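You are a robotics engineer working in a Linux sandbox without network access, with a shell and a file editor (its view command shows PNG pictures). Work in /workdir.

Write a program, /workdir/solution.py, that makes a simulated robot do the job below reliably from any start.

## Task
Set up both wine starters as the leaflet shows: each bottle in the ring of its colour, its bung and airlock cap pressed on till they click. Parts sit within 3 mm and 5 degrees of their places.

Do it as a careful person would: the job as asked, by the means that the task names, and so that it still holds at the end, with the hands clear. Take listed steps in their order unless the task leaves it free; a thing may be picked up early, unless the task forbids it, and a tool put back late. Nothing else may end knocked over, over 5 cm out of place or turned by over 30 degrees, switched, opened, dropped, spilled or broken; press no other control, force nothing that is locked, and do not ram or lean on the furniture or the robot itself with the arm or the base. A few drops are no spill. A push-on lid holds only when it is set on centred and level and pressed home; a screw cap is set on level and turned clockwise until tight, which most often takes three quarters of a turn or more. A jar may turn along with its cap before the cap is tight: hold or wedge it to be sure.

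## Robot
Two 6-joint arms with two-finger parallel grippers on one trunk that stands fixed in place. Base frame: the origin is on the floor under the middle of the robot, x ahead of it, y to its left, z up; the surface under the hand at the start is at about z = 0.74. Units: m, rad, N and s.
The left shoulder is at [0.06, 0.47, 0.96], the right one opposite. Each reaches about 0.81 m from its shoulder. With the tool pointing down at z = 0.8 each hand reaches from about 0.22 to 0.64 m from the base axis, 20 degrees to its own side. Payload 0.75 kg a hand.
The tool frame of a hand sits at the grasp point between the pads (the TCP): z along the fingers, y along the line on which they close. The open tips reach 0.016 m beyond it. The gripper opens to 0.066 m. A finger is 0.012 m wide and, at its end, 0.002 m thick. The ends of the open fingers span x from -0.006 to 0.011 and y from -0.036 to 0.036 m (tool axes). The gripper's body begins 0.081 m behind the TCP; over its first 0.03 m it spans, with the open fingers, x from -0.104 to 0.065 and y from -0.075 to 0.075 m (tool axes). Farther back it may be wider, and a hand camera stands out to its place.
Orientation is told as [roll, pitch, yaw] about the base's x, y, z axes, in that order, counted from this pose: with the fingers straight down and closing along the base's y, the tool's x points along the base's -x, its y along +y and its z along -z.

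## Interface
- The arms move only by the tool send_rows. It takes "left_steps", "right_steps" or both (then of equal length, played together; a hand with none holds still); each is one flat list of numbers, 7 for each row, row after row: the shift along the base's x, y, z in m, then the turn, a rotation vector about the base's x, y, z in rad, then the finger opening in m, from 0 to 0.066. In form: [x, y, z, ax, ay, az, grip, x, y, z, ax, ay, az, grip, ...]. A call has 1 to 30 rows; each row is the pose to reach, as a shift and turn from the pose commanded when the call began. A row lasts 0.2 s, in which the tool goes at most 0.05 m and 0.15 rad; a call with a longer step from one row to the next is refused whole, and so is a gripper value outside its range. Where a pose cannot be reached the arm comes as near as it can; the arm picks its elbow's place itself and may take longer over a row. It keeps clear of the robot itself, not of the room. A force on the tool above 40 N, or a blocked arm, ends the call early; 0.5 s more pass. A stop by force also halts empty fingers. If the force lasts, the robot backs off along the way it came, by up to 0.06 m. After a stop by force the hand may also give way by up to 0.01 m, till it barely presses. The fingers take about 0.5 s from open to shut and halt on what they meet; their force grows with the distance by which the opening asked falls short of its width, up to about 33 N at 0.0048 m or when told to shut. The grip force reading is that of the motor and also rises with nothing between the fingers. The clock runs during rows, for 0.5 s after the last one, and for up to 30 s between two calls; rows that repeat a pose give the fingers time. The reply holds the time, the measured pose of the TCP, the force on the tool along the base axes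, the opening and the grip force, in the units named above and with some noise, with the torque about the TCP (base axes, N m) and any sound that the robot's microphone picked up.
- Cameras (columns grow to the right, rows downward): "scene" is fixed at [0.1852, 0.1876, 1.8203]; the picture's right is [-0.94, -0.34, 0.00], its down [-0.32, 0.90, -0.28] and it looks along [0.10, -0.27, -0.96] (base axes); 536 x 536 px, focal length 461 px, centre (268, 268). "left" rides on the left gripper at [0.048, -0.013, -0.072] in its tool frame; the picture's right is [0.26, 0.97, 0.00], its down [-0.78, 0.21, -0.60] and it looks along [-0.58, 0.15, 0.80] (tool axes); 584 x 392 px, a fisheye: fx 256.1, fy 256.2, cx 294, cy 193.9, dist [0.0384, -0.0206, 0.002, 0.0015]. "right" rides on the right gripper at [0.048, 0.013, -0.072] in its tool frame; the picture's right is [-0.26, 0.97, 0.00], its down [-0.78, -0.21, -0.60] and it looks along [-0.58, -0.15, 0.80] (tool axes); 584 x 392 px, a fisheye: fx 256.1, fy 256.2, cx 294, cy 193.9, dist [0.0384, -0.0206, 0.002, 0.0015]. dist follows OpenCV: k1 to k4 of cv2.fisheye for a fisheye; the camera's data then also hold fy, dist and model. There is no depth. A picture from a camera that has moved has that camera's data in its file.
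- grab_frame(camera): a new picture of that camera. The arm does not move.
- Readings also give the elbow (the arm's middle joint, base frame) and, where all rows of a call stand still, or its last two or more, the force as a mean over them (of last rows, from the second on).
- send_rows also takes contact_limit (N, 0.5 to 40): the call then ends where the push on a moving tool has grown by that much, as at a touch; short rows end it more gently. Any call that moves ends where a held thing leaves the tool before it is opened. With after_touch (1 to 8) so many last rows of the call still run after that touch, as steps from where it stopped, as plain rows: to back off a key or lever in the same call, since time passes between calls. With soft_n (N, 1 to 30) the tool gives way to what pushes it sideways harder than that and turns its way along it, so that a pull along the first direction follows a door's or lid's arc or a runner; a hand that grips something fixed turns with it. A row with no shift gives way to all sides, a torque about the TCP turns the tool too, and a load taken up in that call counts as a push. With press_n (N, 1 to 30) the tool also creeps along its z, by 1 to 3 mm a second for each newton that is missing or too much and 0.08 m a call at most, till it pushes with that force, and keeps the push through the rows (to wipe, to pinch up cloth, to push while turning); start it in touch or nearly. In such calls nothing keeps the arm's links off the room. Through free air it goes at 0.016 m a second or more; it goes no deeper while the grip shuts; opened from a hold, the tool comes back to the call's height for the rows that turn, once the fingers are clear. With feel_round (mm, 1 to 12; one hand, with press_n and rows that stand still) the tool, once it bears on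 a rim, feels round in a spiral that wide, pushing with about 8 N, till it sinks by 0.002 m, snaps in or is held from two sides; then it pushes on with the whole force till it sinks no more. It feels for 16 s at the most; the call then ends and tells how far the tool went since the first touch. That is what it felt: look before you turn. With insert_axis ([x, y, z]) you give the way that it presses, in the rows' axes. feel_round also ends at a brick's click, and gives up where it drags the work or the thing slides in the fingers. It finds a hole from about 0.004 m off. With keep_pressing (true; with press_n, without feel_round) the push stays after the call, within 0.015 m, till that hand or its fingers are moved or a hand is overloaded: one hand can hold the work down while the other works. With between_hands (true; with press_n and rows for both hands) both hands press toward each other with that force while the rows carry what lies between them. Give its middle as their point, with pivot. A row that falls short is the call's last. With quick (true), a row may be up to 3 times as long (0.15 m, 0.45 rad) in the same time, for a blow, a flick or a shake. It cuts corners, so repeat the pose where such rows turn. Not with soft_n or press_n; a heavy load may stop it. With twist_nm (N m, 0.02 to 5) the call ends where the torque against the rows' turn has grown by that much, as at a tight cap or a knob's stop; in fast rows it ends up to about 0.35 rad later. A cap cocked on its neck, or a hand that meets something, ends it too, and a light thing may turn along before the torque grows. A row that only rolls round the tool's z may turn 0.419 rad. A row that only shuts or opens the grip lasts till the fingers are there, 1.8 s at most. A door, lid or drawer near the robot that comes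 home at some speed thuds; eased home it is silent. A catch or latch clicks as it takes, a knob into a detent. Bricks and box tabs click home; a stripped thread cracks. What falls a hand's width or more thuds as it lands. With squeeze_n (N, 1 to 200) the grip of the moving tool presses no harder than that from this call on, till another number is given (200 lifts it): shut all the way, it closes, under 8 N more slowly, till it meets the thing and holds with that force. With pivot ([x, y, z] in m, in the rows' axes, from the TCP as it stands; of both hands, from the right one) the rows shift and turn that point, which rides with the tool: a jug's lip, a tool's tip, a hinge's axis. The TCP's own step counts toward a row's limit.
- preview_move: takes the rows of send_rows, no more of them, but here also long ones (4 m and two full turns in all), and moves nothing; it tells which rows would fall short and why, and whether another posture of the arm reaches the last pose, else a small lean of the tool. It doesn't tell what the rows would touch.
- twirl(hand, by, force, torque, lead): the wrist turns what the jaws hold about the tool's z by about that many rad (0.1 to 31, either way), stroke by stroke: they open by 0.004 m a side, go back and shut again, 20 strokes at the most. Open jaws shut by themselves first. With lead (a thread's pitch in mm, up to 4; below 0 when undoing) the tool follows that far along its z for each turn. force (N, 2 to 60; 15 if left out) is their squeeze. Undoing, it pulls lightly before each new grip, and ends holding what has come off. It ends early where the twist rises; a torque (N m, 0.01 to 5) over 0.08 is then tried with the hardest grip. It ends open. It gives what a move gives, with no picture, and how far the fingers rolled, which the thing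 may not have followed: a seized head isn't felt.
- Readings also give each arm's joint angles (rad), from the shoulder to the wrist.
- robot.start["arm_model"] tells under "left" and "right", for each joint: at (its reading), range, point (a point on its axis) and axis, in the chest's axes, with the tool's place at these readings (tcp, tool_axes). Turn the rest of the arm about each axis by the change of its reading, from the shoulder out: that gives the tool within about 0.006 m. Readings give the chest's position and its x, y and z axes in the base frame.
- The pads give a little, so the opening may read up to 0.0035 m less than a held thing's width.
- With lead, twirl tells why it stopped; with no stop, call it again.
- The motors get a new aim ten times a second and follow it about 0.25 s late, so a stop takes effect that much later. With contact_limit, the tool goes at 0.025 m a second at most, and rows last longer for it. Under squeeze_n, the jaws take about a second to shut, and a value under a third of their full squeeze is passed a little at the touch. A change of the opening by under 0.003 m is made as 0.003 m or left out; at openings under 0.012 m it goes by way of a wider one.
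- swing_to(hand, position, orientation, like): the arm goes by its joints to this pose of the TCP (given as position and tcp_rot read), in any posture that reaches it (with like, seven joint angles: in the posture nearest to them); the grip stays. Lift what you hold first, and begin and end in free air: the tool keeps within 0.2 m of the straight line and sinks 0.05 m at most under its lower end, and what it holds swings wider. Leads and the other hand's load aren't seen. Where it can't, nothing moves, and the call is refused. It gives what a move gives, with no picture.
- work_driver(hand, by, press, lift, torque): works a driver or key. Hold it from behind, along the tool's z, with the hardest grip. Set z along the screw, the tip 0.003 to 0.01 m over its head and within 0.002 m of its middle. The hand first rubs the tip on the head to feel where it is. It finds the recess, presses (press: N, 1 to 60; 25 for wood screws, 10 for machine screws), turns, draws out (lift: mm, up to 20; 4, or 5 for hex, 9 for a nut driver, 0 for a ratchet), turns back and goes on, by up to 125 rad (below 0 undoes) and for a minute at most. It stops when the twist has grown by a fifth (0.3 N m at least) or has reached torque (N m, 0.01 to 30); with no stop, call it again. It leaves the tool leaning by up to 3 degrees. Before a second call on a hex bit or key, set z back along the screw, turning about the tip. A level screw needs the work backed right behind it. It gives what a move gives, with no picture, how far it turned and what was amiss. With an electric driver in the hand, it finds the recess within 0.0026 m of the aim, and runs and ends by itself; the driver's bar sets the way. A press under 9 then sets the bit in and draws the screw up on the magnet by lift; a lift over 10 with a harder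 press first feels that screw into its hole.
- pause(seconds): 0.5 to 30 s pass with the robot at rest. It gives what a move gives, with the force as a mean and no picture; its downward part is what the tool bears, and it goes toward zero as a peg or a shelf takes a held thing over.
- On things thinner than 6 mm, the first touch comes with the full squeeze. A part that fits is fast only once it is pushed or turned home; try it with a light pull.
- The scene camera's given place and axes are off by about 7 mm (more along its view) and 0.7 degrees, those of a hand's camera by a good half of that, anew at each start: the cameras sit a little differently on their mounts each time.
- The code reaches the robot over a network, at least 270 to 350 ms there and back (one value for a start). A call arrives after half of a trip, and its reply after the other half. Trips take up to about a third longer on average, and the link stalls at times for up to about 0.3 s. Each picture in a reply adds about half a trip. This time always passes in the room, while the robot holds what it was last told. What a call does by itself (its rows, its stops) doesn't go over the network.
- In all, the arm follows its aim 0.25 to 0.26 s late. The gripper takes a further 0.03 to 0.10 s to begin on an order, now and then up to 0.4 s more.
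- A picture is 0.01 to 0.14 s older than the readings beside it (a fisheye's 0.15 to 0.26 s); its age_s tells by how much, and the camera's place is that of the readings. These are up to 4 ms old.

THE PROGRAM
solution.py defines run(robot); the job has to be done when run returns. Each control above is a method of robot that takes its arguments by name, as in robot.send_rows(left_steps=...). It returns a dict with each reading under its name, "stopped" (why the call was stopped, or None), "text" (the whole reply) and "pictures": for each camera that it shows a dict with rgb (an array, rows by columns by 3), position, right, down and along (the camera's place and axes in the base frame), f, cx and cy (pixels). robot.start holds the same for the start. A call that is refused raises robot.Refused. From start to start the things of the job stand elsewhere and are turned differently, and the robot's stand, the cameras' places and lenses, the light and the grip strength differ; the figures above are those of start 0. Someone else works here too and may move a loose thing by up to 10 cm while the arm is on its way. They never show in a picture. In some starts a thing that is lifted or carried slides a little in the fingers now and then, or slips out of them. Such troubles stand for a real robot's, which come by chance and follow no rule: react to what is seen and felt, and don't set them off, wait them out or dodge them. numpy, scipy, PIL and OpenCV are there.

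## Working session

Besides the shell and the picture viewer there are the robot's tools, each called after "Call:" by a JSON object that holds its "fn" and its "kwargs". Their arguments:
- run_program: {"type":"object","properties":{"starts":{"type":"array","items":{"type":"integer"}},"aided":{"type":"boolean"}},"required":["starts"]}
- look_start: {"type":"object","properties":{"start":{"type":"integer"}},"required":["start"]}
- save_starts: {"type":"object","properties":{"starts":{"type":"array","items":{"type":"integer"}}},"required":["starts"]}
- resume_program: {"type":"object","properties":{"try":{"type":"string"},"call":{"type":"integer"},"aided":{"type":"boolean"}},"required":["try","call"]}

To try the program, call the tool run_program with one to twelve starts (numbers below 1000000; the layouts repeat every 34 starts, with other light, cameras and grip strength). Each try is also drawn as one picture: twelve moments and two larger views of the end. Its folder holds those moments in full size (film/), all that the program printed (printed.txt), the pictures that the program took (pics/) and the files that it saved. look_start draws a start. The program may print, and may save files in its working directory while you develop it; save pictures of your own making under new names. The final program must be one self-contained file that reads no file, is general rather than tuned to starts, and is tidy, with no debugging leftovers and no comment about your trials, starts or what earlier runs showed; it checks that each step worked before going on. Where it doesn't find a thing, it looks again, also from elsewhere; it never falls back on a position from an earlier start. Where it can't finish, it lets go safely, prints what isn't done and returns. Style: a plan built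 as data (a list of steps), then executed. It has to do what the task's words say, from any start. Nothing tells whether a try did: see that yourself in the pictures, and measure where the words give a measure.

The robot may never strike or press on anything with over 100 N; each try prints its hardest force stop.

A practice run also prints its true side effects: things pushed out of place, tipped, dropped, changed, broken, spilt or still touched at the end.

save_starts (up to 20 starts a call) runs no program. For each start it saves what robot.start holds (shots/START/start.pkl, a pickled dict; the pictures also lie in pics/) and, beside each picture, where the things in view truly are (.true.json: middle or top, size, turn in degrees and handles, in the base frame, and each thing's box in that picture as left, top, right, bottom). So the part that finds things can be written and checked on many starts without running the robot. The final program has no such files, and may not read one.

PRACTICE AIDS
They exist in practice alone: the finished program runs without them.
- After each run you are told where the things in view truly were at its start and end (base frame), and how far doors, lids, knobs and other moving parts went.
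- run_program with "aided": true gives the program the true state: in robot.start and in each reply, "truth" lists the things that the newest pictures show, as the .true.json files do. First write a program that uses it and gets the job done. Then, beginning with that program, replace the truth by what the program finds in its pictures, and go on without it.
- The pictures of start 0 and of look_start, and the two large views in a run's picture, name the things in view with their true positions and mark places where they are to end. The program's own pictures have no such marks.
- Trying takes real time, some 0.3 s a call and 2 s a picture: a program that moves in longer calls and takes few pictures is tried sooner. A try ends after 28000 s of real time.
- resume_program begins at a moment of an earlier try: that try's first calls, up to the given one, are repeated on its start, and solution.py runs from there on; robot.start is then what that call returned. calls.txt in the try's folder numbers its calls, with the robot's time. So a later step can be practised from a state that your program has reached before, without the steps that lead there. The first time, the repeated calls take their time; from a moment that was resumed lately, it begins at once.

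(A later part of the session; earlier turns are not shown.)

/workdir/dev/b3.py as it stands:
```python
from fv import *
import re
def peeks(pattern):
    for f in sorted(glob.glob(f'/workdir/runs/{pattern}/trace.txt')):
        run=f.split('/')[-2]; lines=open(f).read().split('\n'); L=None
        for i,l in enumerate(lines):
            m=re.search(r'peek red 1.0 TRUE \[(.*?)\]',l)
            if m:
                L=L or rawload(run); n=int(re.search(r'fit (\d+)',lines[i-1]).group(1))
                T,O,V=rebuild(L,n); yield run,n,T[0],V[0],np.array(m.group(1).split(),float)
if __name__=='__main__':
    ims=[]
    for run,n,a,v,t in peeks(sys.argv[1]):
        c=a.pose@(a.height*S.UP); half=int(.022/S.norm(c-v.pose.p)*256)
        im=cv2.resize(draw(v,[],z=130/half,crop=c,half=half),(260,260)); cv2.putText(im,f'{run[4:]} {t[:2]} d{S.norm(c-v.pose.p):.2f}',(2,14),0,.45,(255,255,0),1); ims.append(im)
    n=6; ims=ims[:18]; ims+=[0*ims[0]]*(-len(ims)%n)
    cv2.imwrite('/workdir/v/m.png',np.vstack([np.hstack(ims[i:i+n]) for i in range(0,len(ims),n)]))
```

```bash
cd /workdir; cat src/45_world.py src/70_plan.py; cat dev/rec.py; cat dev/b7.py dev/b9.py dev/b10.py
```

```text
# ---------------------------------------------------------------- what stands where

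@dataclass(frozen=True)
class Fitting:
    """How a part is held and seated. Heights are of its foot over the foot of the thing below."""
    count: int
    grip: float  # the height on the part at which the pads take it
    width: float  # its width there
    rim: float  # where it meets the rim of its seat
    home: float  # where it ends
    play: float  # how near to the middle it is brought before it is put in
    force: float  # the hardest push that it gets
    squeeze: float = LIGHT_GRIP  # the grip in which it is carried
    pitch: float = 35  # the best angle between the fingers and its axis, in degrees
    lower: float = 0.0  # how far down slanting fingers take it, so that their camera sees the seat
    swing: float = 4 * DEG  # by how much a single look may turn it in the grip
    clicks: bool = False
    drop: float = 0.0  # how far above home it is let go
    weight: float = 0.0
    slack: float = 3.5 * MM  # how far from home it may appear to be


BOTTLE = Fitting(1, 138 * MM, 39 * MM, 18 * MM, 0.0, 1.0 * MM, 6, squeeze=FULL_GRIP, pitch=18, weight=4.8, slack=5 * MM)
FITTINGS = {
    "plum bottle": BOTTLE,
    "apple bottle": BOTTLE,
    "bung": Fitting(2, 26 * MM, 36 * MM, 158 * MM, 142 * MM, 0.8 * MM, 34, clicks=True),
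    "airlock": Fitting(2, 56 * MM, 34 * MM, 29 * MM, 5 * MM, 0.7 * MM, 6, pitch=30, lower=13 * MM),
    "bell": Fitting(2, 27 * MM, 22 * MM, 78 * MM, 35 * MM, 0.5 * MM, 0, swing=0.4 * DEG, drop=27 * MM),
    "cap": Fitting(2, 10 * MM, 43 * MM, 78 * MM, 69 * MM, 0.6 * MM, 34, squeeze=FULL_GRIP, clicks=True),
}
BORES = {"bell": 8.4, "cap": 17.8}  # the radius of the open end, in millimetres
PLATFORM = Block(Pose(np.array([-0.13, 0, 0])), box_faces(0.6, 1.3, 0.85))


def home_pose(name, seat):
    return seat.pose @ Pose(FITTINGS[name].home * UP)


def top_of(stack):
    """The thing in a stack that takes the next part."""
    return next(thing for thing in reversed(stack) if thing.name != "bell")


def next_for(stack):
    """The name of the part that a stack needs next, or None."""
    bottle = next(name for name, colour in BANDS.items() if stack[0].name.startswith(colour))
    return (bottle, "bung", "airlock", "bell", "cap", None)[len(stack) - 1]


def at_home(part, seat):
    proper = Thing(part.name, home_pose(part.name, seat))
    near = norm(part.middle - proper.middle) < FITTINGS[part.name].slack
    return near and angle_between(part.pose.axis, proper.pose.axis) < 4 * DEG


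def entered(part, stack):
    """Whether a part is the one that a stack needs and has its foot in the seat."""
    foot = top_of(stack).pose.inverse() @ part.pose.p
    return part.name == next_for(stack) and norm(level(foot)) < 5 * MM and foot[2] < FITTINGS[part.name].rim - 2 * MM


def colours_round(thing, view, radii, heights, angles):
    """The colours at points of a thing, given in millimetres, by radius, height and angle."""
    radius, height, angle = grid(radii, heights, angles).T
    points = thing.pose @ (MM * np.column_stack([radius * np.cos(angle), radius * np.sin(angle), height]))
    return view.colours(view.project(points)[None]).reshape(len(radii), len(heights), len(angles), 3)


def bell_shows(airlock, view):
    """Whether a view from above has the top of a bell round the tube. That is about as light as the
    rim and of one colour, while the floor of an empty airlock is darker and reddish in patches."""
    bell, angles = Thing("bell", home_pose("bell", airlock)), np.arange(36) * 10 * DEG
    red, green, blue = colours_round(bell, view, (2, 4, 6, 7, 8), [bell.height / MM], angles).T
    rim = colours_round(airlock, view, [16], [airlock.height / MM], angles)[..., 1]
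    redness = (red - green) / (red + green + blue)
    return np.median(green) / np.median(rim) - 20 * np.abs(redness - np.median(redness)).mean() > 0.65


def wrong_way_round(part, view):
    """Whether a bell or a cap, whose outline is alike at both ends, is end for end to its pose.
    The open end has a dark inside, and the side has a groove near the closed end."""
    if part.name not in BORES:
        return False
    bore, height = BORES[part.name], part.height / MM
    eye = unit(part.pose.inverse() @ view.pose.p - part.height / 2 * UP)
    near_side, far_side = bearing(eye) + np.arange(-40, 41, 5) * DEG, bearing(eye) + np.arange(70, 291, 10) * DEG

    def groove(heights):
        light = colours_round(part, view, [part.radius / MM], heights, near_side)[0].mean((1, 2))
        return np.max(np.minimum(light[:-8], light[8:]) - light[4:-4])

    *inside, rim = colours_round(part, view, (bore - 1.6, bore - 4, bore + 1.3), [height * (eye[2] > 0)], far_side).sum(-1)
    hollow = max(0.86 - np.median(np.min(inside, axis=0) / rim), -0.04) * (abs(eye[2]) > 0.25)
    from_end = np.arange(0.5, 6, 0.3)
    return groove(from_end) - groove(height - from_end) + 0.7 * hollow * np.sign(eye[2]) > 0


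def on_seat(thing, spread, tilt):
    """The freedom of a thing in a ring or on another part."""
    return freedom([spread] * 3, [tilt, tilt, 0], thing.middle)


class World:
    """The loose parts, the obstacles, and each ring with the parts that are seated on it."""

    def __init__(self):
        self.stacks = {colour: [] for colour in BANDS.values()}
        self.loose, self.board, self.furniture, self.bare = [], None, [], None

    @property
    def things(self):
        return [thing for stack in self.stacks.values() for thing in stack] + self.loose

    def obstacles(self, *excepted):
        everything = (*self.things, PLATFORM, self.board, *self.furniture)
        return [each for each in everything if each is not None and each not in excepted]

    def missing(self, name):
        return FITTINGS[name].count - sum(thing.name == name for thing in self.things)

    def take_stock(self, views):
        """Find everything anew. What was seated stays so while it is seen in its place."""
        table, fresh = TableMap(views), World()
        fresh.furniture, fresh.bare = find_furniture(table), over_disc(table.layer("table", 0), 0.04)
        rings = [ring for colour in self.stacks for ring in fresh.find(colour + " ring", 1, table, views, 0.55)]
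        if len(rings) < 2 or abs(norm(rings[0].pose.p - rings[1].pose.p) - 0.14) > 0.012:
            raise Trouble("the board is not to be seen")
        first, second = (ring.pose.p for ring in rings)
        board = Pose(np.r_[(first + second)[:2] / 2, TABLE], about_z(bearing(second - first)))
        fresh.board = Block(board, box_faces(0.27, 0.12, BOARD_TOP - TABLE))
        for ring, (colour, stack) in zip(rings, self.stacks.items()):
            fresh.stacks[colour] = standing(ring, len(stack), views)
        for name in FITTINGS:
            fresh.loose += fresh.find(name, fresh.missing(name), table, views)
        for stack in fresh.stacks.values():
            fresh.look_on_top(stack, views)
        return fresh

    def find(self, name, count, table, views, least=1):
        """Up to so many things of a name, those that show best."""
        found = []
        for poses in candidates(name, table) if count else ():
            place = level(Thing(name, poses[0]).middle) + TABLE * UP
            on_board = self.board is None or self.board.distance(place + 7 * MM * UP) < 0
            rise = on_board * (BOARD_TOP - TABLE) * UP
            place, poses = place + rise, [pose.shifted(rise) for pose in poses]
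            near = nearest_views(place, views, self.furniture)
            certain = [thing for shown, thing in found if shown > CERTAIN]
            free = all(other.distance(place + [3 * MM * UP, 30 * MM * UP]).min() > 6 * MM
                       for other in (*self.things, *self.furniture, *certain))
            if len(certain) < count and free and len(near) > 1:
                shown, thing = identify(name, poses, lambda thing: on_table(thing, 5 * MM), near, self.things)
                rivals = [pair for pair in found if norm(pair[1].middle - thing.middle) < 2 * thing.radius]
                if shown > max([least, *(other for other, _ in rivals)]):
                    found = [pair for pair in found if pair not in rivals] + [(shown, thing)]
        return [thing for _, thing in sorted(found, key=lambda pair: -pair[0])[:count]]

    def look_on_top(self, stack, views):
        """Look for a missing part on the stack that needs it, where it may have come to rest."""
        name, seat = next_for(stack), top_of(stack)
        if name and self.missing(name):
            fitting = FITTINGS[name]
            poses = [seat.pose @ Pose(height * UP) for height in (fitting.home + fitting.drop, fitting.rim)]
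            near = nearest_views(poses[0].p, views, count=7)
            shown, part = identify(name, poses, lambda part: on_seat(part, 3 * MM, 4 * DEG), near, self.things)
            if shown > 1:
                self.loose.append(part)

    def free_places(self):
        """Places on the bare table with room round them."""
        places = grid(MAP_X[::10], MAP_Y[::10], [TABLE])
        free = (self.bare[::10, ::10].ravel() > 0.6) & (np.abs(places[:, 0] - 0.42) < 0.19)
        for other in self.obstacles():
            free &= other.distance(places + 0.01 * UP) > 0.055
        return places[free]


def standing(ring, length, views):
    """The stack of a length on a ring, less those parts at its top that the views do not show."""
    stack = [ring]
    while len(stack) < length:
        stack.append(Thing(next_for(stack), home_pose(next_for(stack), top_of(stack))))
    column, top = stack[1:], top_of(stack)
    if column:
        near, motions = nearest_views(top.middle, views, count=7), on_seat(column[0], 2 * MM, 0.4 * DEG)
        move(column, search(column, motions, near, stack))
        fit([(column, motions)], near, stack)
        if showing(top, near, stack) < 0.6:
            return standing(ring, stack.index(top), views)
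    return stack


# ---------------------------------------------------------------- the plan

@dataclass(frozen=True)
class Step:
    """A part that is to be seated on what stands in the ring of a colour."""
    part: str
    ring: str

    def done(self, world):
        return any(thing.name == self.part for thing in world.stacks[self.ring])

    def __str__(self):
        return f"{self.part} at the {self.ring} ring"


PLAN = [
    Step("plum bottle", "purple"), Step("apple bottle", "yellow"),
    Step("bung", "purple"), Step("bung", "yellow"),
    Step("airlock", "purple"), Step("airlock", "yellow"),
    Step("bell", "purple"), Step("bell", "yellow"),
    Step("cap", "purple"), Step("cap", "yellow"),
]
TRIES = 12  # for each step


def run(controls):
    worker, tries, sure = Worker(controls), Counter(), False

    def undone():
        return [step for step in PLAN if not step.done(worker.world)]

    while undone() and tries[undone()[0]] < TRIES:
        step = undone()[0]
        worker.variety = min(tries[step] / 3, 1)
        tries[step] += 1
        try:
            if not sure:
                worker.survey()
                sure = True
            if step == undone()[0]:
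                worker.advance(step.part, worker.world.stacks[step.ring])
        except (Trouble, controls.Refused) as trouble:
            print(f"Trouble with the {step}: {trouble}")
            sure = False
    for _ in range(3):
        try:
            worker.withdraw()
            break
        except (Trouble, controls.Refused) as trouble:
            print(f"Trouble in clearing the hands: {trouble}")
    print("Not done: " + "; ".join(map(str, undone())) if undone() else "Both wine starters are set up.")


# ---- development recorder (not part of the final program)
import pickle as _pickle, copy as _copy, time as _time
np.set_printoptions(precision=1, suppress=True, linewidth=200)
_LOG, _TXT, _NOW = [], open('trace.txt', 'w'), [0.0]
def _say(*a):
    print(f'[{len(_LOG) - 1} {_NOW[0]:.0f}s]', *a, file=_TXT, flush=True)
class _Recorder:
    def __init__(self, robot):
        self._r = robot; self.start = robot.start; self.Refused = robot.Refused
        _LOG.append(dict(name='start', reply=dict(robot.start)))
    def __getattr__(self, name):
        def call(**kw):
            try: reply = getattr(self._r, name)(**kw)
            except self.Refused as e:
                _LOG.append(dict(name=name, kw=kw, refused=str(e))); _say('REFUSED', name, e); raise
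            keep = dict(reply); keep.pop('text', None)
            if keep.get('pictures'): keep['pictures'] = {c: dict(p, rgb=cv2.imencode('.png', np.asarray(p['rgb'], np.uint8))[1]) for c, p in keep['pictures'].items()}
            _LOG.append(dict(name=name, kw=kw, reply=keep)); _NOW[0] = reply.get('time_s', _NOW[0])
            odd = {k: v for k, v in reply.items() if not k.startswith(('left_', 'right_', 'chest', 'truth', 'pictures', 'text', 'time_s', 'stops so', 'taken', 'head pan')) and 'allow a turn' not in k and v is not None}
            if odd and name != 'preview_move': _say('   !!', str(odd)[:260])
            return reply
        return call
def _plain(t): return (t.name, t.pose.p.copy(), t.pose.R.copy())
def _wrap(owner, name, before=None, after=None):
    get = owner.get if isinstance(owner, dict) else lambda n, d=None: getattr(owner, n, d)
    f = get(name, None)
    if f is None: return
    def g(*a, **k):
        if before: before(*a, **k)
        try: r = f(*a, **k)
        except Trouble as e:
            if not getattr(e, 'told', 0): _say('TROUBLE in', name, ':', e); e.told = 1
            raise
        if after: after(r, *a, **k)
        return r
    if isinstance(owner, dict): owner[name] = g
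    else: setattr(owner, name, g)
_G = globals()
def _tag(views, *a, **k):
    for i, v in enumerate(views): v.index = len(_LOG) - len(views) + i
_wrap(Robot, 'look', after=_tag)
_FITS, _QUIET = [], [0]
def _after_fit(r, free, views, others=(), *a, **k):
    if _QUIET[0]: return
    things = list(dict.fromkeys(b for g, _ in free for b in g if isinstance(b, Thing)))
    _FITS.append(dict(things=[_plain(t) for t in things], others=[_plain(t) for t in others if t not in things and isinstance(t, Thing)],
                      views=[(v.index, v.pose.p.copy(), v.pose.R.copy(), [(b.pose.p, b.pose.R, b.faces) for b in v.fingers], v.arm.balance) for v in views]))
    _say('    fit', len(_FITS) - 1, ' '.join(f"{t.name}:" + '/'.join(f'{showing(t, [v], others):.1f}' for v in views) for t in things))
_wrap(_G, 'fit', after=_after_fit)
def _q1(*a, **k): _QUIET[0] = 1; _say('survey')
def _q0(r, w, *a, **k):
    _QUIET[0] = 0
    _say('stock', ' '.join(f"{t.name}{(t.pose.p * 1e3).round().astype(int).tolist()}" + ('' if t.pose.axis[2] > .99 else f'z{t.pose.axis[2]:.2f}') for t in w.world.things).replace(', ', ','))
    _LOG[-1]['calibration'] = [(a.errors, a.mount.p, a.mount.R, a.balance) for a in w.arms]
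_wrap(Worker, 'survey', _q1, _q0)
def _hand(arm):
    h = arm.held.pose; g = h.inverse() @ PAD * 1e3
    return f'pad-on-part h{g[2]:.1f} r{norm(g[:2]):.1f} tilt{np.degrees(angle_between((arm.pose() @ h).axis, UP)):.1f} gap{arm.gap * 1e3:.1f}'
def _pos(s): 
    return f'{s.position() * 1e3} ang{np.degrees(angle_between((s.arm.pose() @ s.arm.held.pose).axis, (s.target or s.seat.pose).axis)):.1f}'
_wrap(Worker, 'reach_for', lambda w, hold, part: _say('PICK', part.name, hold.arm.side, f'cost {hold.cost:.1f} pitch {np.degrees(angle_between(-hold.tool.axis, part.pose.axis)):.0f}', part.pose.p * 1e3))
_wrap(Worker, 'find_again', after=lambda r, w, arm, part, *a: _say('  found', part.pose.p * 1e3, f'tilt{np.degrees(angle_between(part.pose.axis, UP)):.1f}'))
def _htrue(arm):
    p = Thing(arm.held.name, arm.pose() @ arm.held.pose); t = _truth(p, .06)
    return f"true {(np.array(t['centre']) - p.middle) * 1e3} tilt {t['tilt']}" if t else ''
_wrap(Worker, 'finds_in_hand', after=lambda r, w, arm: _say('  hold', r, _hand(arm), _htrue(arm)))
def _truth(thing, d=.03):
    c = [t for t in _LOG[-1].get('reply', {}).get('truth') or [] if t['name'] == _TN.get(thing.name) and norm(np.array(t['centre']) - thing.middle) < d]
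    return min(c, key=lambda t: norm(np.array(t['centre']) - thing.middle)) if c else None
_wrap(_G, 'wrong_way_round', after=lambda r, part, view: _say('  WAY', r, part.name, 'fit', len(_FITS) - 1, f'tilt {np.degrees(angle_between(part.pose.axis, UP)):.0f}', 'true', (_truth(part) or {}).get('tilt')) if part.name in BORES else 0)
_wrap(Seating, 'measure', lambda s, *a, **k: _say('  before ', _pos(s)) if s.arm.held else 0, lambda r, s, *a, **k: _say('  measure', _pos(s), _hand(s.arm), f'seat tilt{np.degrees(angle_between(s.seat.pose.axis, UP)):.1f}', 'offset', s.offset.p * 1e3) if s.arm.held else 0)
_TN = {'bung': 'bored bung', 'airlock': 'airlock', 'bell': 'airlock bell', 'cap': 'airlock cap', 'plum bottle': 'plum starter bottle', 'apple bottle': 'apple starter bottle'}
def _true(thing):
    for e in _LOG[:-4:-1]:
        c = [np.array(t['centre']) for t in e.get('reply', {}).get('truth') or [] if t['name'] == _TN.get(thing.name) and norm(np.array(t['centre']) - thing.middle) < .03]
        if c: return min(c, key=lambda c: norm(c - thing.middle))
def _true_rel(part, seat):
    a, b = _true(part), _true(seat)
    return '' if a is None or b is None else f'TRUE {(a - b) * 1e3} err {((part.middle - seat.middle) - (a - b)) * 1e3}'
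_wrap(Seating, 'measure', after=lambda r, s, *a, **k: _say('    ', s.name, _true_rel(Thing(s.name, s.arm.pose() @ s.arm.held.pose), s.seat)))
def _red(r, airlock, view):
    bell = Thing('bell', home_pose('bell', airlock)); _say('  peek red', round(float(r), 2), _true_rel(bell, airlock))
_wrap(_G, 'bell_shows', after=_red)
_SEAT = [None]
for _n in ('enter', 'finish', 'press', 'retreat'):
    _wrap(Lowering if _n == 'press' else Seating, _n, lambda s, *a, _n=_n, **k: (_SEAT.__setitem__(0, s), _say(' ', _n)), lambda r, s, *a, **k: _SEAT.__setitem__(0, None))
def _after_step(r, arm, goal, point, *a):
    s = _SEAT[0]
    if s and s.arm.held: _say('      step', _pos(s), f'load {arm.payload:.0f} fz {arm.force[2]:.0f} gap {arm.gap * 1e3:.1f}')
    else: _say('      step miss', arm.miss(goal, point)[:3] * 1e3)
_wrap(Arm, 'step', after=_after_step)
for _n in ('let_go', 'watch', 'seat', 'set_down', 'withdraw', 'choose', 'rise', 'put_away', 'reseat', 'accept', 'tour', 'stand_up'): _wrap(Worker, _n, lambda *a, _n=_n, **k: _say(' ', _n))
def _pre(w, name, stack):
    if name == 'bell' and PEEK_EMPTY: w.peek(top_of(stack))
PEEK_EMPTY = False
_wrap(Worker, 'advance', _pre); _wrap(Worker, 'conclude')
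TRIES = 6
def _home(part, seat):
    m = home_pose(part.name, seat).inverse() @ part.pose
    _say('  home?', part.name, (m @ (part.height / 2 * UP) - part.height / 2 * UP) * 1e3, f'tilt{np.degrees(angle_between(m.axis, UP)):.1f}')
_wrap(_G, 'at_home', _home); _wrap(Seating, 'inspect')
_wrap(Worker, 'choose', after=lambda r, *a: _say('  move cost', f'{r.cost:.1f}', 'seats' if r.seats else f'RELAY to {r.target.p * 1e3} z{r.target.axis[2]:.1f}' if r.target else 'STAND'))
_run = run
def run(robot):
    try: _run(_Recorder(robot))
    finally:
        _LOG[0]['fits'] = _FITS; _pickle.dump(_LOG, open('log.pkl', 'wb')); _say('end; cpu', round(_time.process_time()))
from fv import *
import re
np.set_printoptions(precision=0,suppress=True,linewidth=200)
def rel(e,c):
    T=e.get('reply',{}).get('truth') or []; out={}
    for t in T:
        if t['centre'][2]>.93 and S.norm(np.subtract(t['centre'],c)[:2])<.012: out[t['name']]=t
    return out
for f in sorted(glob.glob(f'/workdir/runs/{sys.argv[1]}/trace.txt')):
    run=f.split('/')[-2]; L=rawload(run); lines=open(f).read().split('\n'); on=False; rows=[]
    for l in lines:
        if 'PICK' in l: on='PICK cap' in l; rows=[]
        if on and ' step [' in l: rows.append((int(re.match(r'\[(\d+)',l).group(1)),np.array(re.search(r'step \[(.*?)\]',l).group(1).split(),float)))
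        if on and 'let_go' in l and rows:
            caps=[t for t in L[rows[-1][0]]['reply'].get('truth') or [] if t['name']=='airlock cap' and t['centre'][2]>.96]
            best=None
            for cap in caps:
                seq=[(c,p,rel(L[c],cap['centre'])) for c,p in rows]
                seq=[(c,p,r) for c,p,r in seq if len(r)==3]
                if seq and seq[0][2]['airlock cap']['centre'][2]>.98: best=seq
            if best:
                s=''; last=None
                for c,p,r in best:
                    b=(np.subtract(r['airlock bell']['centre'],r['airlock']['centre'])*1e3)[:2]; k=np.subtract(r['airlock cap']['centre'],r['airlock']['centre'])*1e3
                    big=last is not None and (S.norm(b-last)>1.2 or abs(r['airlock bell']['tilt']-r['airlock']['tilt'])>1.5)
                    if k[2]<50: s+=f" {'*' if big else ''}{k[2]+33:.0f}({S.norm(k[:2]):.0f},{r['airlock cap']['tilt']})"
                    if last is None: first=b
                    last=b
                print(run[:3],run[9:],first,last,'d%.1f'%S.norm(first-last),s[:110])
            on=False
from fv import *
import re,pickle,os
def rel(e,c):
    T=e.get('reply',{}).get('truth') or []; out={}
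    for t in T:
        if S.norm(np.subtract(t['centre'],c)[:2])<.012: out[t['name'].replace('plum starter ','').replace('apple starter ','')]=t
    return out
call=lambda l:int(re.match(r'\[(\d+)',l).group(1))
OUT=[]
for f in sorted(sum((glob.glob(f'/workdir/runs/{p}*/trace.txt') for p in sys.argv[1:]),[])):
    run=f.split('/')[-2]; lines=open(f).read().split('\n')
    starts=[i for i,l in enumerate(lines) if 'PICK cap' in l]
    if not starts: continue
    L=rawload(run)
    for i0 in starts:
        i1=next((i for i in range(i0+1,len(lines)) if 'accept' in lines[i] or 'PICK' in lines[i]),None)
        if i1 is None or 'accept' not in lines[i1]: continue
        ie=next((i for i in range(i0,i1) if ' enter' in lines[i]),None)
        if ie is None: continue
        c0,c1=call(lines[ie]),call(lines[i1])
        est={}
        for l in lines[ie:i1]:
            m=re.search(r' step \[(.*?)\] ang(\S+) load (\S+) fz (\S+)',l)
            if m: est[call(l)]=np.r_[np.array(m.group(1).split(),float),float(m.group(2)),float(m.group(3))]
        caps=[t for e in L[c0:c1] for t in e.get('reply',{}).get('truth') or [] if t['name']=='airlock cap' and t['centre'][2]>.985]
        if not caps: continue
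        seq=[]
        for c in range(c0,c1+1):
            r=rel(L[c],caps[0]['centre'])
            if L[c]['name']=='send_rows' and all(k in r for k in ('airlock','airlock bell','airlock cap')):
                seq.append(dict(c=c,est=est.get(c),side='left' if 'left_steps' in L[c]['kw'] else 'right',**{n:np.array(r[k]['centre'])*1e3 for n,k in (('air','airlock'),('bell','airlock bell'),('cap','airlock cap'))},
                    captilt=r['airlock cap']['tilt'],airtilt=r['airlock']['tilt'],belltilt=r['airlock bell']['tilt'],
                    pos=np.array(L[c]['reply'][('left' if 'left_steps' in L[c]['kw'] else 'right')+'_position'])*1e3))
        if len(seq)>5: OUT.append((run,seq))
pickle.dump(OUT,open('caps.pkl','wb')); print(len(OUT))
import pickle,numpy as np
np.set_printoptions(precision=2,suppress=True,linewidth=200)
D=pickle.load(open('caps.pkl','rb')); N=np.linalg.norm
# per-step bell shifts by cap height
rows=[]
for run,seq in D:
    a0=seq[0]['air']
    for p,q in zip(seq,seq[1:]):
        h0,h1=(p['cap']-p['air'])[2]+33,(q['cap']-q['air'])[2]+33
        rows.append((h0,h1,*((q['bell']-q['air'])-(p['bell']-p['air']))[:2],*(p['cap']-a0)[:2],*(q['cap']-a0)[:2],*(q['bell']-p['bell'])[:2],*(q['air']-p['air'])[:2]))
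R=np.array(rows).round(1)
for nm,m in (('above',R[:,1]>79),('enter',(R[:,0]>=78)&(R[:,1]<78)&(R[:,1]>72)),('inside',(R[:,0]<78)&(R[:,1]>72)),('to72',(R[:,0]>72)&(R[:,1]==72)),('land',(R[:,0]>71)&(R[:,1]<=71)),('press',(R[:,0]<=71)&(R[:,0]>=70)&(R[:,1]>=70)),('snap',(R[:,0]>=70)&(R[:,0]<=71)&(R[:,1]<70)),('after',R[:,0]<70)):
    r=R[m]; d=r[:,2:4]
    print(nm,len(r),'rms rel',np.sqrt((d**2).sum(1).mean()).round(2),'n>=2',(N(d,axis=1)>=2).sum(),'rms bell',np.sqrt((r[:,8:10]**2).sum(1).mean()).round(2),'rms air',np.sqrt((r[:,10:12]**2).sum(1).mean()).round(2),
      'slope on cap before/after',((d*r[:,4:6]).sum()/(r[:,4:6]**2).sum()).round(2),((d*r[:,6:8]).sum()/(r[:,6:8]**2).sum()).round(2))
T=np.array([np.r_[(s[0]['bell']-s[0]['air'])[:2],(s[-1]['bell']-s[-1]['air'])[:2]] for _,s in D])
print('first rms',np.sqrt((T[:,:2]**2).sum(1).mean()),'last',np.sqrt((T[:,2:]**2).sum(1).mean()),'shift',np.sqrt(((T[:,2:]-T[:,:2])**2).sum(1).mean()),'mean first',T[:,:2].mean(0),'mean last',T[:,2:].mean(0))
print(np.unique(N(T[:,2:],axis=1).round(1),return_counts=True)); print(np.unique(N(T[:,:2],axis=1).round(1),return_counts=True))
print('slope shift on first',((T[:,2:]-T[:,:2])*T[:,:2]).sum()/(T[:,:2]**2).sum())
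```

```bash
cd /workdir/dev; python3 b7.py '036*'; python3 b7.py '035*'; cat b8.py; cat exp3.py
```

```text
036 42 [ 0. -1.] [ 0. -1.] d0.0  82(0,2) 80(1,1) 80(2,1) 80(1,1) 80(1,1) 76(0,1) 73(0,1) 71(0,1) 71(1,1) 70(0,1) 70(0,0) 70(0,1) 70(0,1) 69(0,
036 42 [ 1. -1.] [1. 1.] d2.0  81(1,1) 80(1,1) 80(1,1) 80(0,1) 78(0,0) 74(1,1) 72(0,1) 71(1,0) 71(1,0) 70(1,1) 70(1,1) 70(1,1) 69(1,1)
036 64 [ 0. -1.] [ 0. -3.] d2.0  81(2,1) 81(1,1) 81(1,1) 80(0,1) 80(1,2) 77(1,1) 75(1,1) 72(0,1) 71(0,1) *70(0,1) 70(0,1) 70(1,1) 70(1,1) 69(1
036 64 [ 0. -1.] [ 0. -1.] d0.0  82(1,1) 78(2,1) 77(1,1) 74(1,1) 71(1,1) 71(1,1) 71(1,1) 70(0,1) 70(0,1) 70(0,1) 69(0,0)
036 65 [ 1. -1.] [ 0. -1.] d1.0  82(2,1) 79(2,2) 79(2,2) 79(1,2) 78(1,2) 75(1,2) 72(2,1) 70(0,2) *71(0,2) *71(1,2) *71(1,2) *70(1,2) 69(1,1)
036 65 [ 1. -1.] [ 0. -3.] d2.2  81(2,2) 80(1,2) 76(1,2) 73(2,1) *70(1,1) 70(1,1) 70(1,1) 70(1,2) 70(0,2) 69(1,1)
036 66 [ 0. -1.] [0. 0.] d1.0  82(4,2) 82(1,2) 81(2,2) 75(2,1) 75(1,2) 73(1,2) 70(1,2) 70(1,2) 70(1,1) 70(1,1) 70(1,2) 70(1,2) 69(1,1)
036 66 [ 0. -1.] [ 0. -1.] d0.0  80(2,1) 81(1,1) 80(1,1) 78(0,1) 75(1,1) 70(1,1) 71(0,1) 71(1,1) 71(1,1) 70(0,1) 69(0,1)
036 67 [0. 1.] [0. 0.] d1.0  82(2,1) 82(0,1) 82(0,1) 81(1,1) 78(1,1) 79(1,1) 80(1,2) 80(0,2) 79(1,2) 76(0,2) 73(1,1) 71(0,1) 71(0,2) 70(0,
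036 67 [0. 0.] [-1.  1.] d1.4  79(1,1) 79(1,1) 75(1,1) 73(0,1) 71(1,1) *71(0,1) *70(1,1) *70(1,0) 70(1,0) 70(1,0) 70(1,0) 69(0,0)
036 68 [ 1. -2.] [ 1. -3.] d1.0  82(1,2) 80(2,2) 76(1,2) 73(1,1) *70(1,1) 70(1,1) 70(1,1) 70(0,1) 71(1,1) 70(1,1) 69(1,1)
036 68 [ 1. -1.] [ 2. -1.] d1.0  82(1,2) 79(2,2) 80(2,1) 80(1,2) 79(0,2) 74(1,1) 71(0,1) 70(1,1) 70(1,1) 70(0,1) 71(1,1) 69(1,1)
036 69 [ 1. -1.] [1. 0.] d1.0  81(1,1) 82(3,0) 81(2,1) 77(1,1) 78(1,1) 82(2,1) 80(1,1) 75(1,1) 71(1,1) 71(1,1) 71(1,1) 71(0,1) 70(1,1) 70(0,
036 69 [ 0. -2.] [ 0. -2.] d0.0  80(0,1) 80(1,1) 77(1,1) 74(1,1) 71(0,1) 71(0,1) 70(1,1) 70(1,1) 70(0,1) 70(0,1) 69(0,0)
036 70 [1. 0.] [ 1. -1.] d1.0  82(1,1) 81(1,1) 81(0,1) 78(1,0) 75(1,1) 74(1,1) 71(1,1) 71(1,1) 70(1,0) 70(0,0) 70(0,1) 70(1,0) 69(1,0)
036 70 [1. 2.] [1. 1.] d1.0  81(1,1) 78(1,1) 76(2,1) 73(2,1) 70(1,1) 70(2,1) 70(1,1) 70(1,1) 71(1,1) 71(1,1) 70(1,1) 69(1,1)
036 71 [-1.  1.] [-1.  3.] d2.0  82(1,1) 76(0,1) 74(2,1) *71(1,1) 71(1,1) 71(1,1) 71(1,1) 71(1,1) 70(1,1) 70(1,1) 69(0,1)
036 71 [0. 0.] [1. 0.] d1.0  81(1,1) 78(1,1) 74(1,1) 71(1,1) 71(1,1) *70(1,1) 70(1,1) *70(1,1) 69(0,1)
036 72 [ 0. -1.] [0. 0.] d1.0  82(2,1) 79(2,1) 81(1,1) 81(1,1) 77(2,0) 72(1,1) 71(0,1) 71(1,1) 71(1,1) 70(1,1) 69(0,1)
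036 72 [1. 1.] [1. 1.] d0.0  82(1,1) 79(1,1) 78(1,2) 81(4,1) 78(2,1) 78(2,1) 80(1,1) 78(2,1) 77(1,1) 73(1,1) 70(2,1) 70(1,1) 71(2,2) 69(2,
036 73 [-1. -1.] [ 0. -1.] d1.0  81(1,1) 77(1,1) 73(1,1) 70(0,1) 70(1,1) 70(1,1) 70(1,1) 69(1,1) 70(1,1) 69(0,1)
036 73 [0. 0.] [0. 0.] d0.0  82(1,1) 80(1,1) 76(0,1) 72(1,1) 71(1,1) 70(1,1) 71(1,1) 70(1,1) 70(1,1) 70(1,1) 69(1,1)
036 74 [1. 1.] [0. 1.] d1.0  80(1,1) 79(0,1) 81(1,1) 79(2,0) 79(0,1) 79(1,1) 74(1,1) *72(1,1) 71(1,1) 71(1,1) 70(1,1) 70(1,1) 70(1,1) 70(1
036 74 [0. 0.] [0. 0.] d0.0  80(1,2) 80(2,1) 80(1,2) 78(1,2) 76(0,2) 70(0,1) 71(0,1) 70(1,1) 71(0,1) 70(1,1) 69(0,0)
035 50 [ 1. -2.] [ 0. -1.] d1.4  81(2,1) 81(1,1) 78(1,1) 75(1,1) 71(1,1) 71(1,1) 71(1,1) 70(1,1) 70(1,1) 69(1,1)
035 50 [ 0. -1.] [ 1. -1.] d1.0  81(2,1) 81(2,1) 82(1,1) 81(1,1) 82(2,0) 81(2,1) 81(0,1) 81(1,0) 80(0,1) 80(1,1) 76(0,1) 71(1,1) 71(1,1) 71(1,
035 52 [0. 0.] [0. 0.] d0.0  81(1,1) 80(2,1) 80(1,1) 82(1,1) 79(1,0) 80(0,1) 80(1,1) 78(0,1) 71(1,1) 71(1,1) 70(0,1) 70(0,1) *70(1,1) 69(0
035 52 [ 1. -1.] [ 0. -2.] d1.4  81(1,1) 81(1,1) 81(1,1) 76(1,1) 70(1,0) 70(0,1) 70(1,1) 71(0,1) 70(0,1) 69(1,1)
035 53 [0. 0.] [0. 1.] d1.0  79(0,1) 79(0,0) 80(1,1) 79(0,1) 77(1,1) 75(0,0) 72(1,1) 70(1,0) 70(1,1) 70(0,1) 70(0,0) 70(0,1) 69(0,0)
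035 53 [-1. -1.] [ 0. -1.] d1.0  82(1,1) 81(1,1) 79(0,1) 79(1,0) 80(1,1) 79(2,1) 75(1,2) *72(1,2) 71(1,2) 70(1,2) 70(1,2) 69(1,1)
035 57 [-1.  0.] [-1. -1.] d1.0  80(0,1) 81(0,0) 78(1,0) *71(1,1) 70(1,1) 70(1,1) 70(1,1) 70(1,0) 70(1,0) 69(0,0)
035 57 [2. 0.] [1. 0.] d1.0  82(2,0) 82(1,0) 82(1,1) 81(1,1) 81(1,1) 81(2,0) 79(1,1) 78(1,1) 81(1,1) 82(3,0) 82(2,1) 81(1,1) 79(1,1) 77(2,
035 58 [ 1. -1.] [ 1. -1.] d0.0  82(1,1) 80(1,1) 77(1,1) 73(1,1) 70(1,1) 70(1,1) 70(1,1) 70(1,1) 70(1,1)
035 58 [2. 0.] [1. 0.] d1.0  81(1,1) 76(1,1) 72(1,1) 70(1,1) 70(1,1) 71(2,1) 71(1,1) 70(1,1)
035 59 [0. 1.] [0. 2.] d1.0  80(0,1) 77(0,1) 73(1,1) *70(1,1) 70(1,1) 70(1,1) 70(0,1) 70(0,1)
035 59 [ 1. -1.] [ 1. -1.] d0.0  82(2,3) 81(2,2) 80(1,2) 79(1,2) 78(1,2) 78(1,2) 78(1,2) 80(1,3) 77(2,2) 76(1,2) 76(0,2) 73(1,2) 70(1,2) 70(1,
035 60 [0. 0.] [ 0. -1.] d1.0  79(1,1) 82(1,2) 82(1,1) 78(0,1) 76(1,1) 73(0,1) 70(0,1) 70(1,1) 71(1,1) 71(1,1) 70(0,1) 70(1,1) 69(1,1)
035 60 [1. 0.] [1. 0.] d0.0  79(0,2) 79(1,2) 78(1,2) 78(0,2) 77(0,2) 75(0,2) 71(0,1) 70(0,1) 70(1,1) 70(1,1) 70(1,1) 70(0,1) 69(0,0)
035 61 [ 1. -1.] [ 1. -1.] d0.0  82(2,2) 79(1,2) 75(2,2) 72(1,2) 70(1,2) 70(1,2) *70(1,2) 70(1,2) 71(1,2) 70(0,2) 69(0,1)
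035 61 [ 0. -1.] [ 0. -1.] d0.0  82(1,1) 80(1,1) 80(0,1) 74(1,1) 72(1,1) 71(0,1) 71(0,2) 70(0,1) 70(1,2) 70(1,2) 69(0,0)
035 62 [ 0. -1.] [ 0. -1.] d0.0  82(0,0) 80(1,0) 77(1,0) 74(1,0) 71(1,0) 71(0,0) 71(0,0) 70(0,1) 70(0,1) 69(1,0)
035 62 [ 0. -1.] [ 0. -1.] d0.0  82(0,1) 80(0,1) 74(0,1) 72(1,1) 70(1,1) 70(1,1) 71(0,1) 71(1,1) 70(0,1) 69(1,1)
035 63 [ 0. -2.] [ 1. -2.] d1.0  81(0,1) 77(0,1) 74(1,1) 71(1,1) 71(0,1) 70(1,1) 70(0,1) *69(1,1)
035 63 [0. 0.] [ 0. -1.] d1.0  81(1,1) 80(1,1) 78(0,1) 74(1,1) 70(1,1) 71(1,1) *70(0,1) *71(1,1) 70(1,1) 69(1,1)
from fv import *
import re
np.set_printoptions(precision=0,suppress=True,linewidth=200)
def rel(e,c):
    T=e.get('reply',{}).get('truth') or []; out={}
    for t in T:
        if S.norm(np.subtract(t['centre'],c)[:2])<.012: out[t['name'].replace('plum starter ','').replace('apple starter ','')]=t
    return out
run,which=sys.argv[1],int(sys.argv[2])
L=rawload(run); lines=open(f'/workdir/runs/{run}/trace.txt').read().split('\n')
starts=[i for i,l in enumerate(lines) if 'PICK cap' in l]; i0=starts[which]
i1=next(i for i in range(i0,len(lines)) if 'accept' in lines[i])
ie=next(i for i in range(i0,i1) if ' enter' in lines[i])
call=lambda l:int(re.match(r'\[(\d+)',l).group(1))
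c0,c1=call(lines[ie]),call(lines[i1])
note={}
for l in lines[ie:i1]:
    if ' step [' in l or 'finish' in l or 'let_go' in l or '!!' in l: note[call(l)]=note.get(call(l),'')+re.sub(r'\s+',' ',l.split('s]',1)[1])
cap=[t for t in L[c1]['reply']['truth'] if t['name']=='airlock cap' and t['centre'][2]>.96]
last=[t for e in L[c0:c1] for t in e.get('reply',{}).get('truth') or [] if t['name']=='airlock cap' and t['centre'][2]>.985][0]
base=None
for c in range(c0,c1+1):
    r=rel(L[c],last['centre'])
    if L[c]['name']!='send_rows' or 'airlock' not in r: continue
    if base is None: base=np.array(r['airlock']['centre'])
    s=' '.join(f"{k[-4:]}{((np.array(r[k]['centre'])-base)*1e3)[:2 if k!='airlock cap' else 3]}{r[k]['tilt']},{r[k].get('turn_deg',r[k].get('turn',''))}" for k in ('bottle','airlock','airlock bell','airlock cap') if k in r)
    print(c,s.replace('.',''),note.get(c,'')[:70])


def run(controls):
    import pickle
    w = Worker(controls); w.rise(); arm = w.arms[1]; robot = w.robot
    p = np.array([0.45, -0.10, 1.02]); P = Pose(p, tool_axes(arm.heading(p) + 0.2, 35 * DEG)); OUT = []
    def rec(tag): OUT.append((tag, arm.q.copy(), arm.aim.copy()))
    def prepare(tag):
        arm.bias = np.zeros(6); arm.swing(arm.solve(P)); rec(tag)
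    E = np.eye(6) * 1e-3
    for tag, seq in (('q5', [E[5] * 1.5] * 24), ('q4', [E[4] * 1.5] * 24), ('q3', [E[3] * 1.5] * 24), ('q0', [E[0] * 1.5] * 20),
                     ('q0flip', [E[0] * 4, *[E[0] * -8, E[0] * 8] * 5]), ('q1flip', [E[1] * 5, *[E[1] * -10, E[1] * 10] * 5]),
                     ('q2flip', [E[2] * 5, *[E[2] * -10, E[2] * 10] * 5]), ('q3flip', [E[3] * 2, *[E[3] * -4, E[3] * 4] * 5]), ('q4big', [E[4] * -6] * 12)):
        prepare(tag)
        for d in seq: arm.ramp(arm.aim + d); rec(tag)
    pickle.dump(OUT, open('out.pkl', 'wb'))
```

```bash
cd /workdir/dev; python3 b9.py 033 034 035 036; python3 b10.py; cat b11.py; cat b5.py; ls
```

```text
73
above 270 rms rel 0.0 n>=2 0 rms bell 0.0 rms air 0.0 slope on cap before/after 0.0 0.0
enter 71 rms rel 0.31 n>=2 0 rms bell 0.27 rms air 0.29 slope on cap before/after -0.05 -0.03
inside 75 rms rel 0.49 n>=2 0 rms bell 0.49 rms air 0.33 slope on cap before/after -0.1 -0.09
to72 31 rms rel 0.6 n>=2 0 rms bell 0.67 rms air 0.4 slope on cap before/after -0.06 0.02
land 74 rms rel 0.78 n>=2 3 rms bell 0.75 rms air 0.53 slope on cap before/after 0.08 0.09
press 374 rms rel 0.67 n>=2 1 rms bell 0.6 rms air 0.51 slope on cap before/after -0.04 0.01
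snap 82 rms rel 0.65 n>=2 0 rms bell 0.6 rms air 0.57 slope on cap before/after -0.11 -0.13
after 182 rms rel 0.55 n>=2 0 rms bell 0.41 rms air 0.49 slope on cap before/after 0.06 -0.03
first rms 1.4477190372993318 last 1.646914924069634 shift 1.0662955975571986 mean first [ 0.37 -0.47] mean last [ 0.32 -0.45]
(array([0. , 1. , 1.4, 2. , 2.2, 2.8, 3. , 3.2]), array([ 7, 28, 16,  7,  7,  1,  3,  4]))
(array([0. , 1. , 1.4, 2. , 2.2, 2.8, 3.2]), array([11, 25, 22,  4,  8,  1,  2]))
slope shift on first -0.12418300653594772
import pickle,numpy as np
np.set_printoptions(precision=1,suppress=True,linewidth=220)
D=pickle.load(open('caps.pkl','rb')); N=np.linalg.norm
F=[]
for run,seq in D:
    rel=np.array([(s['bell']-s['air'])[:2] for s in seq]); h=np.array([(s['cap']-s['air'])[2]+33 for s in seq]).round()
    k=np.argmax(h<=71); tail=rel[min(k+1,len(rel)-1):].mean(0); d=tail-rel[0]
    a0=seq[0]['air']; off=np.array([(s['cap']-a0)[:2] for s in seq])
    ins=[i for i in range(len(seq)) if h[i]<78 and i<=k]
    est=[s['est'] for s in seq[:k+1] if s['est'] is not None]
    F.append((N(d),run,seq[0]['side'][0],rel[0],d,[ (int(h[i]),*off[i].round().astype(int).tolist()) for i in ins],np.array([e[:3] for e in est[-2:]]).ravel(),seq[k]['captilt'],seq[0]['airtilt']))
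F.sort(key=lambda f:-f[0])
for f in F[:16]+F[-10:]: print('%.1f'%f[0],*f[1:])
print(np.array([f[0] for f in F]).round(1))
from b3 import *
S.SHAPES['top']=(S.Drum(29.3,29.3,11,'white','face'),)
S.SHAPES['rim']=(S.Drum(77,77,18.1,'white','face',14.9),)
R=[]; last=None
for run,n,a,v,t in peeks(sys.argv[1]):
    if run!=last: L=rawload(run); lines=open(f'/workdir/runs/{run}/trace.txt').read().split('\n'); last=run
    rim=S.Thing('rim',a.pose); S.fit([([rim],S.freedom([.002]*3))],[v],())
    b=S.Thing('top',S.home_pose('bell',rim)); sh=S.locate(b,S.freedom([.002,.002,0]),[v],())
    d=(b.middle-S.Thing('top',S.home_pose('bell',rim)).middle)*1e3
    k=next(i for i,l in enumerate(lines) if f'fit {n} ' in l)
    lg=max(i for i in range(k) if 'let_go' in lines[i]); fin=max(i for i in range(k) if 'finish' in lines[i])
    if k-lg>6 or lg-fin>16: continue
    c=int(re.match(r'\[(\d+)',lines[lg]).group(1)); side='left' if 'left_steps' in L[c+1]['kw'] else 'right'
    if side+'_tcp_rot' not in L[c]['reply']: continue
    Rt=S.Rotation.from_euler('xyz',L[c]['reply'][side+'_tcp_rot']).as_matrix()@S.FINGERS_DOWN
    y=S.unit(S.level(Rt[:,1])); x=np.cross(y,S.UP); H=np.array([x,y]); pitch=np.degrees(S.angle_between(Rt[:,2],-S.UP))
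    def rel(e):
        T=e['reply'].get('truth') or []
        for b in T:
            if b['name']=='airlock bell' and b['centre'][2]>.94:
                for q in T:
                    if q['name']=='airlock' and S.norm(np.subtract(q['centre'],a.middle))<.01 and S.norm(np.subtract(q['centre'],b['centre'])[:2])<.01: return np.subtract(b['centre'],q['centre'])*1e3,b['tilt'],q['tilt']
    r=rel(L[c])
    m=re.search(r'step \[(.*?)\]',lines[lg-1]); est=np.array(m.group(1).split(),float) if m else np.full(3,np.nan)
    me=max(i for i in range(k) if ' err [' in lines[i] and 'peek' not in lines[i]); err=np.array(re.search(r'err \[(.*?)\]',lines[me]).group(1).split(),float)
    if r is None: continue
    sg=np.array([1,1 if side=='left' else -1])
    row=np.r_[pitch,H@est*sg,-H@err*sg,H@r[0]*sg,H@t*sg,H@d*sg,r[1],r[2],lg-fin-2]; R.append(row)
    print(run[:3],run[9:].ljust(2),side[0],row.round(1))
R=np.array(R); print('pitch est(2) measerr(2) pre(2) post(2) peek(2) tilts steps'); print(np.nanmean(R,0)); print(np.nanstd(R,0))
for nm,x in (('pre-est',R[:,5:7]-R[:,1:3]),('post-pre',R[:,7:9]-R[:,5:7]),('peek-est',R[:,9:11]-R[:,1:3]),('peek-pre',R[:,9:11]-R[:,5:7])): print(nm,np.nanmean(x,0),np.nanstd(x,0))
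al.py
an1.py
an2.py
an3.py
arm1.py
b1.py
b10.py
b11.py
b2.py
b3.py
b4.py
b5.py
b6.py
b7.py
b8.py
b9.py
base0.py
c_012_start25.pkl
c_012_start3.pkl
c_013_start0.pkl
c_013_start20.pkl
c_013_start23.pkl
c_013_start29.pkl
c_013_start31.pkl
c_013_start6.pkl
c_013_start7.pkl
c_013_start8.pkl
cal1.py
cal2.py
cal2_007_start19_left.pkl
cal2_007_start19_right.pkl
cal2_007_start24_left.pkl
cal2_007_start24_right.pkl
cal2_007_start42_left.pkl
cal2_007_start42_right.pkl
cal3.py
cal_007_start19.pkl
cal_007_start24.pkl
cal_007_start42.pkl
caps.pkl
cl.py
dim.py
dims.py
dims2.py
dims3.py
drop.py
dyn1.py
dyn2.py
dyn3.py
dyn4.py
e1.py
e2.py
e3.py
e4.py
e5.py
e6.py
ed.py
exp1.py
exp2.py
exp3.py
fing.py
fr.py
fr2.py
ft.py
ft2.py
ft3.py
fv.py
fv2.py
inv.py
j1.py
j2.py
j3.py
j4.py
j5.py
j6.py
j7.py
joints.pkl
kin0.py
lab.py
lay.py
load.py
m_024_start11.pkl
m_024_start12.pkl
m_024_start13.pkl
m_024_start3.pkl
m_024_start4.pkl
m_024_start6.pkl
m_024_start7.pkl
m_024_start9.pkl
m_027_start15.pkl
m_027_start17.pkl
m_027_start18.pkl
m_027_start20.pkl
m_027_start21.pkl
m_027_start23.pkl
m_027_start25.pkl
m_027_start32.pkl
m_033_start43.pkl
m_033_start45.pkl
m_033_start46.pkl
m_033_start49.pkl
m_033_start51.pkl
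m_033_start54.pkl
m_033_start55.pkl
m_033_start56.pkl
me.py
me2.py
me3.py
me4.py
mont.py
mz.py
o1.txt
o2.txt
p1.py
p2.py
p3.py
peeks.pkl
pk.py
pk2.py
pk3.py
pk4.py
pk5.py
play.py
poses.py
q1.py
q2.py
q3.py
q4.py
q5.py
quant.pkl
rec.py
rp.py
sab.py
sag.py
show.py
si.pkl
st.py
st_033_start46_519.pkl
sv.py
t1.py
t_survey.py
vis0.py
w2.py
w3.py
w_012_start25.pkl
w_012_start3.pkl
w_013_start0.pkl
w_013_start20.pkl
w_013_start23.pkl
w_013_start29.pkl
w_013_start31.pkl
w_013_start6.pkl
w_013_start7.pkl
w_013_start8.pkl
ww.pkl
ww.py
x1.py
x10.py
x11.py
x12.py
x13.py
x2.py
x3.py
x4.py
x5.py
x6.py
x7.py
x8.py
x9.py
zoom.py
```

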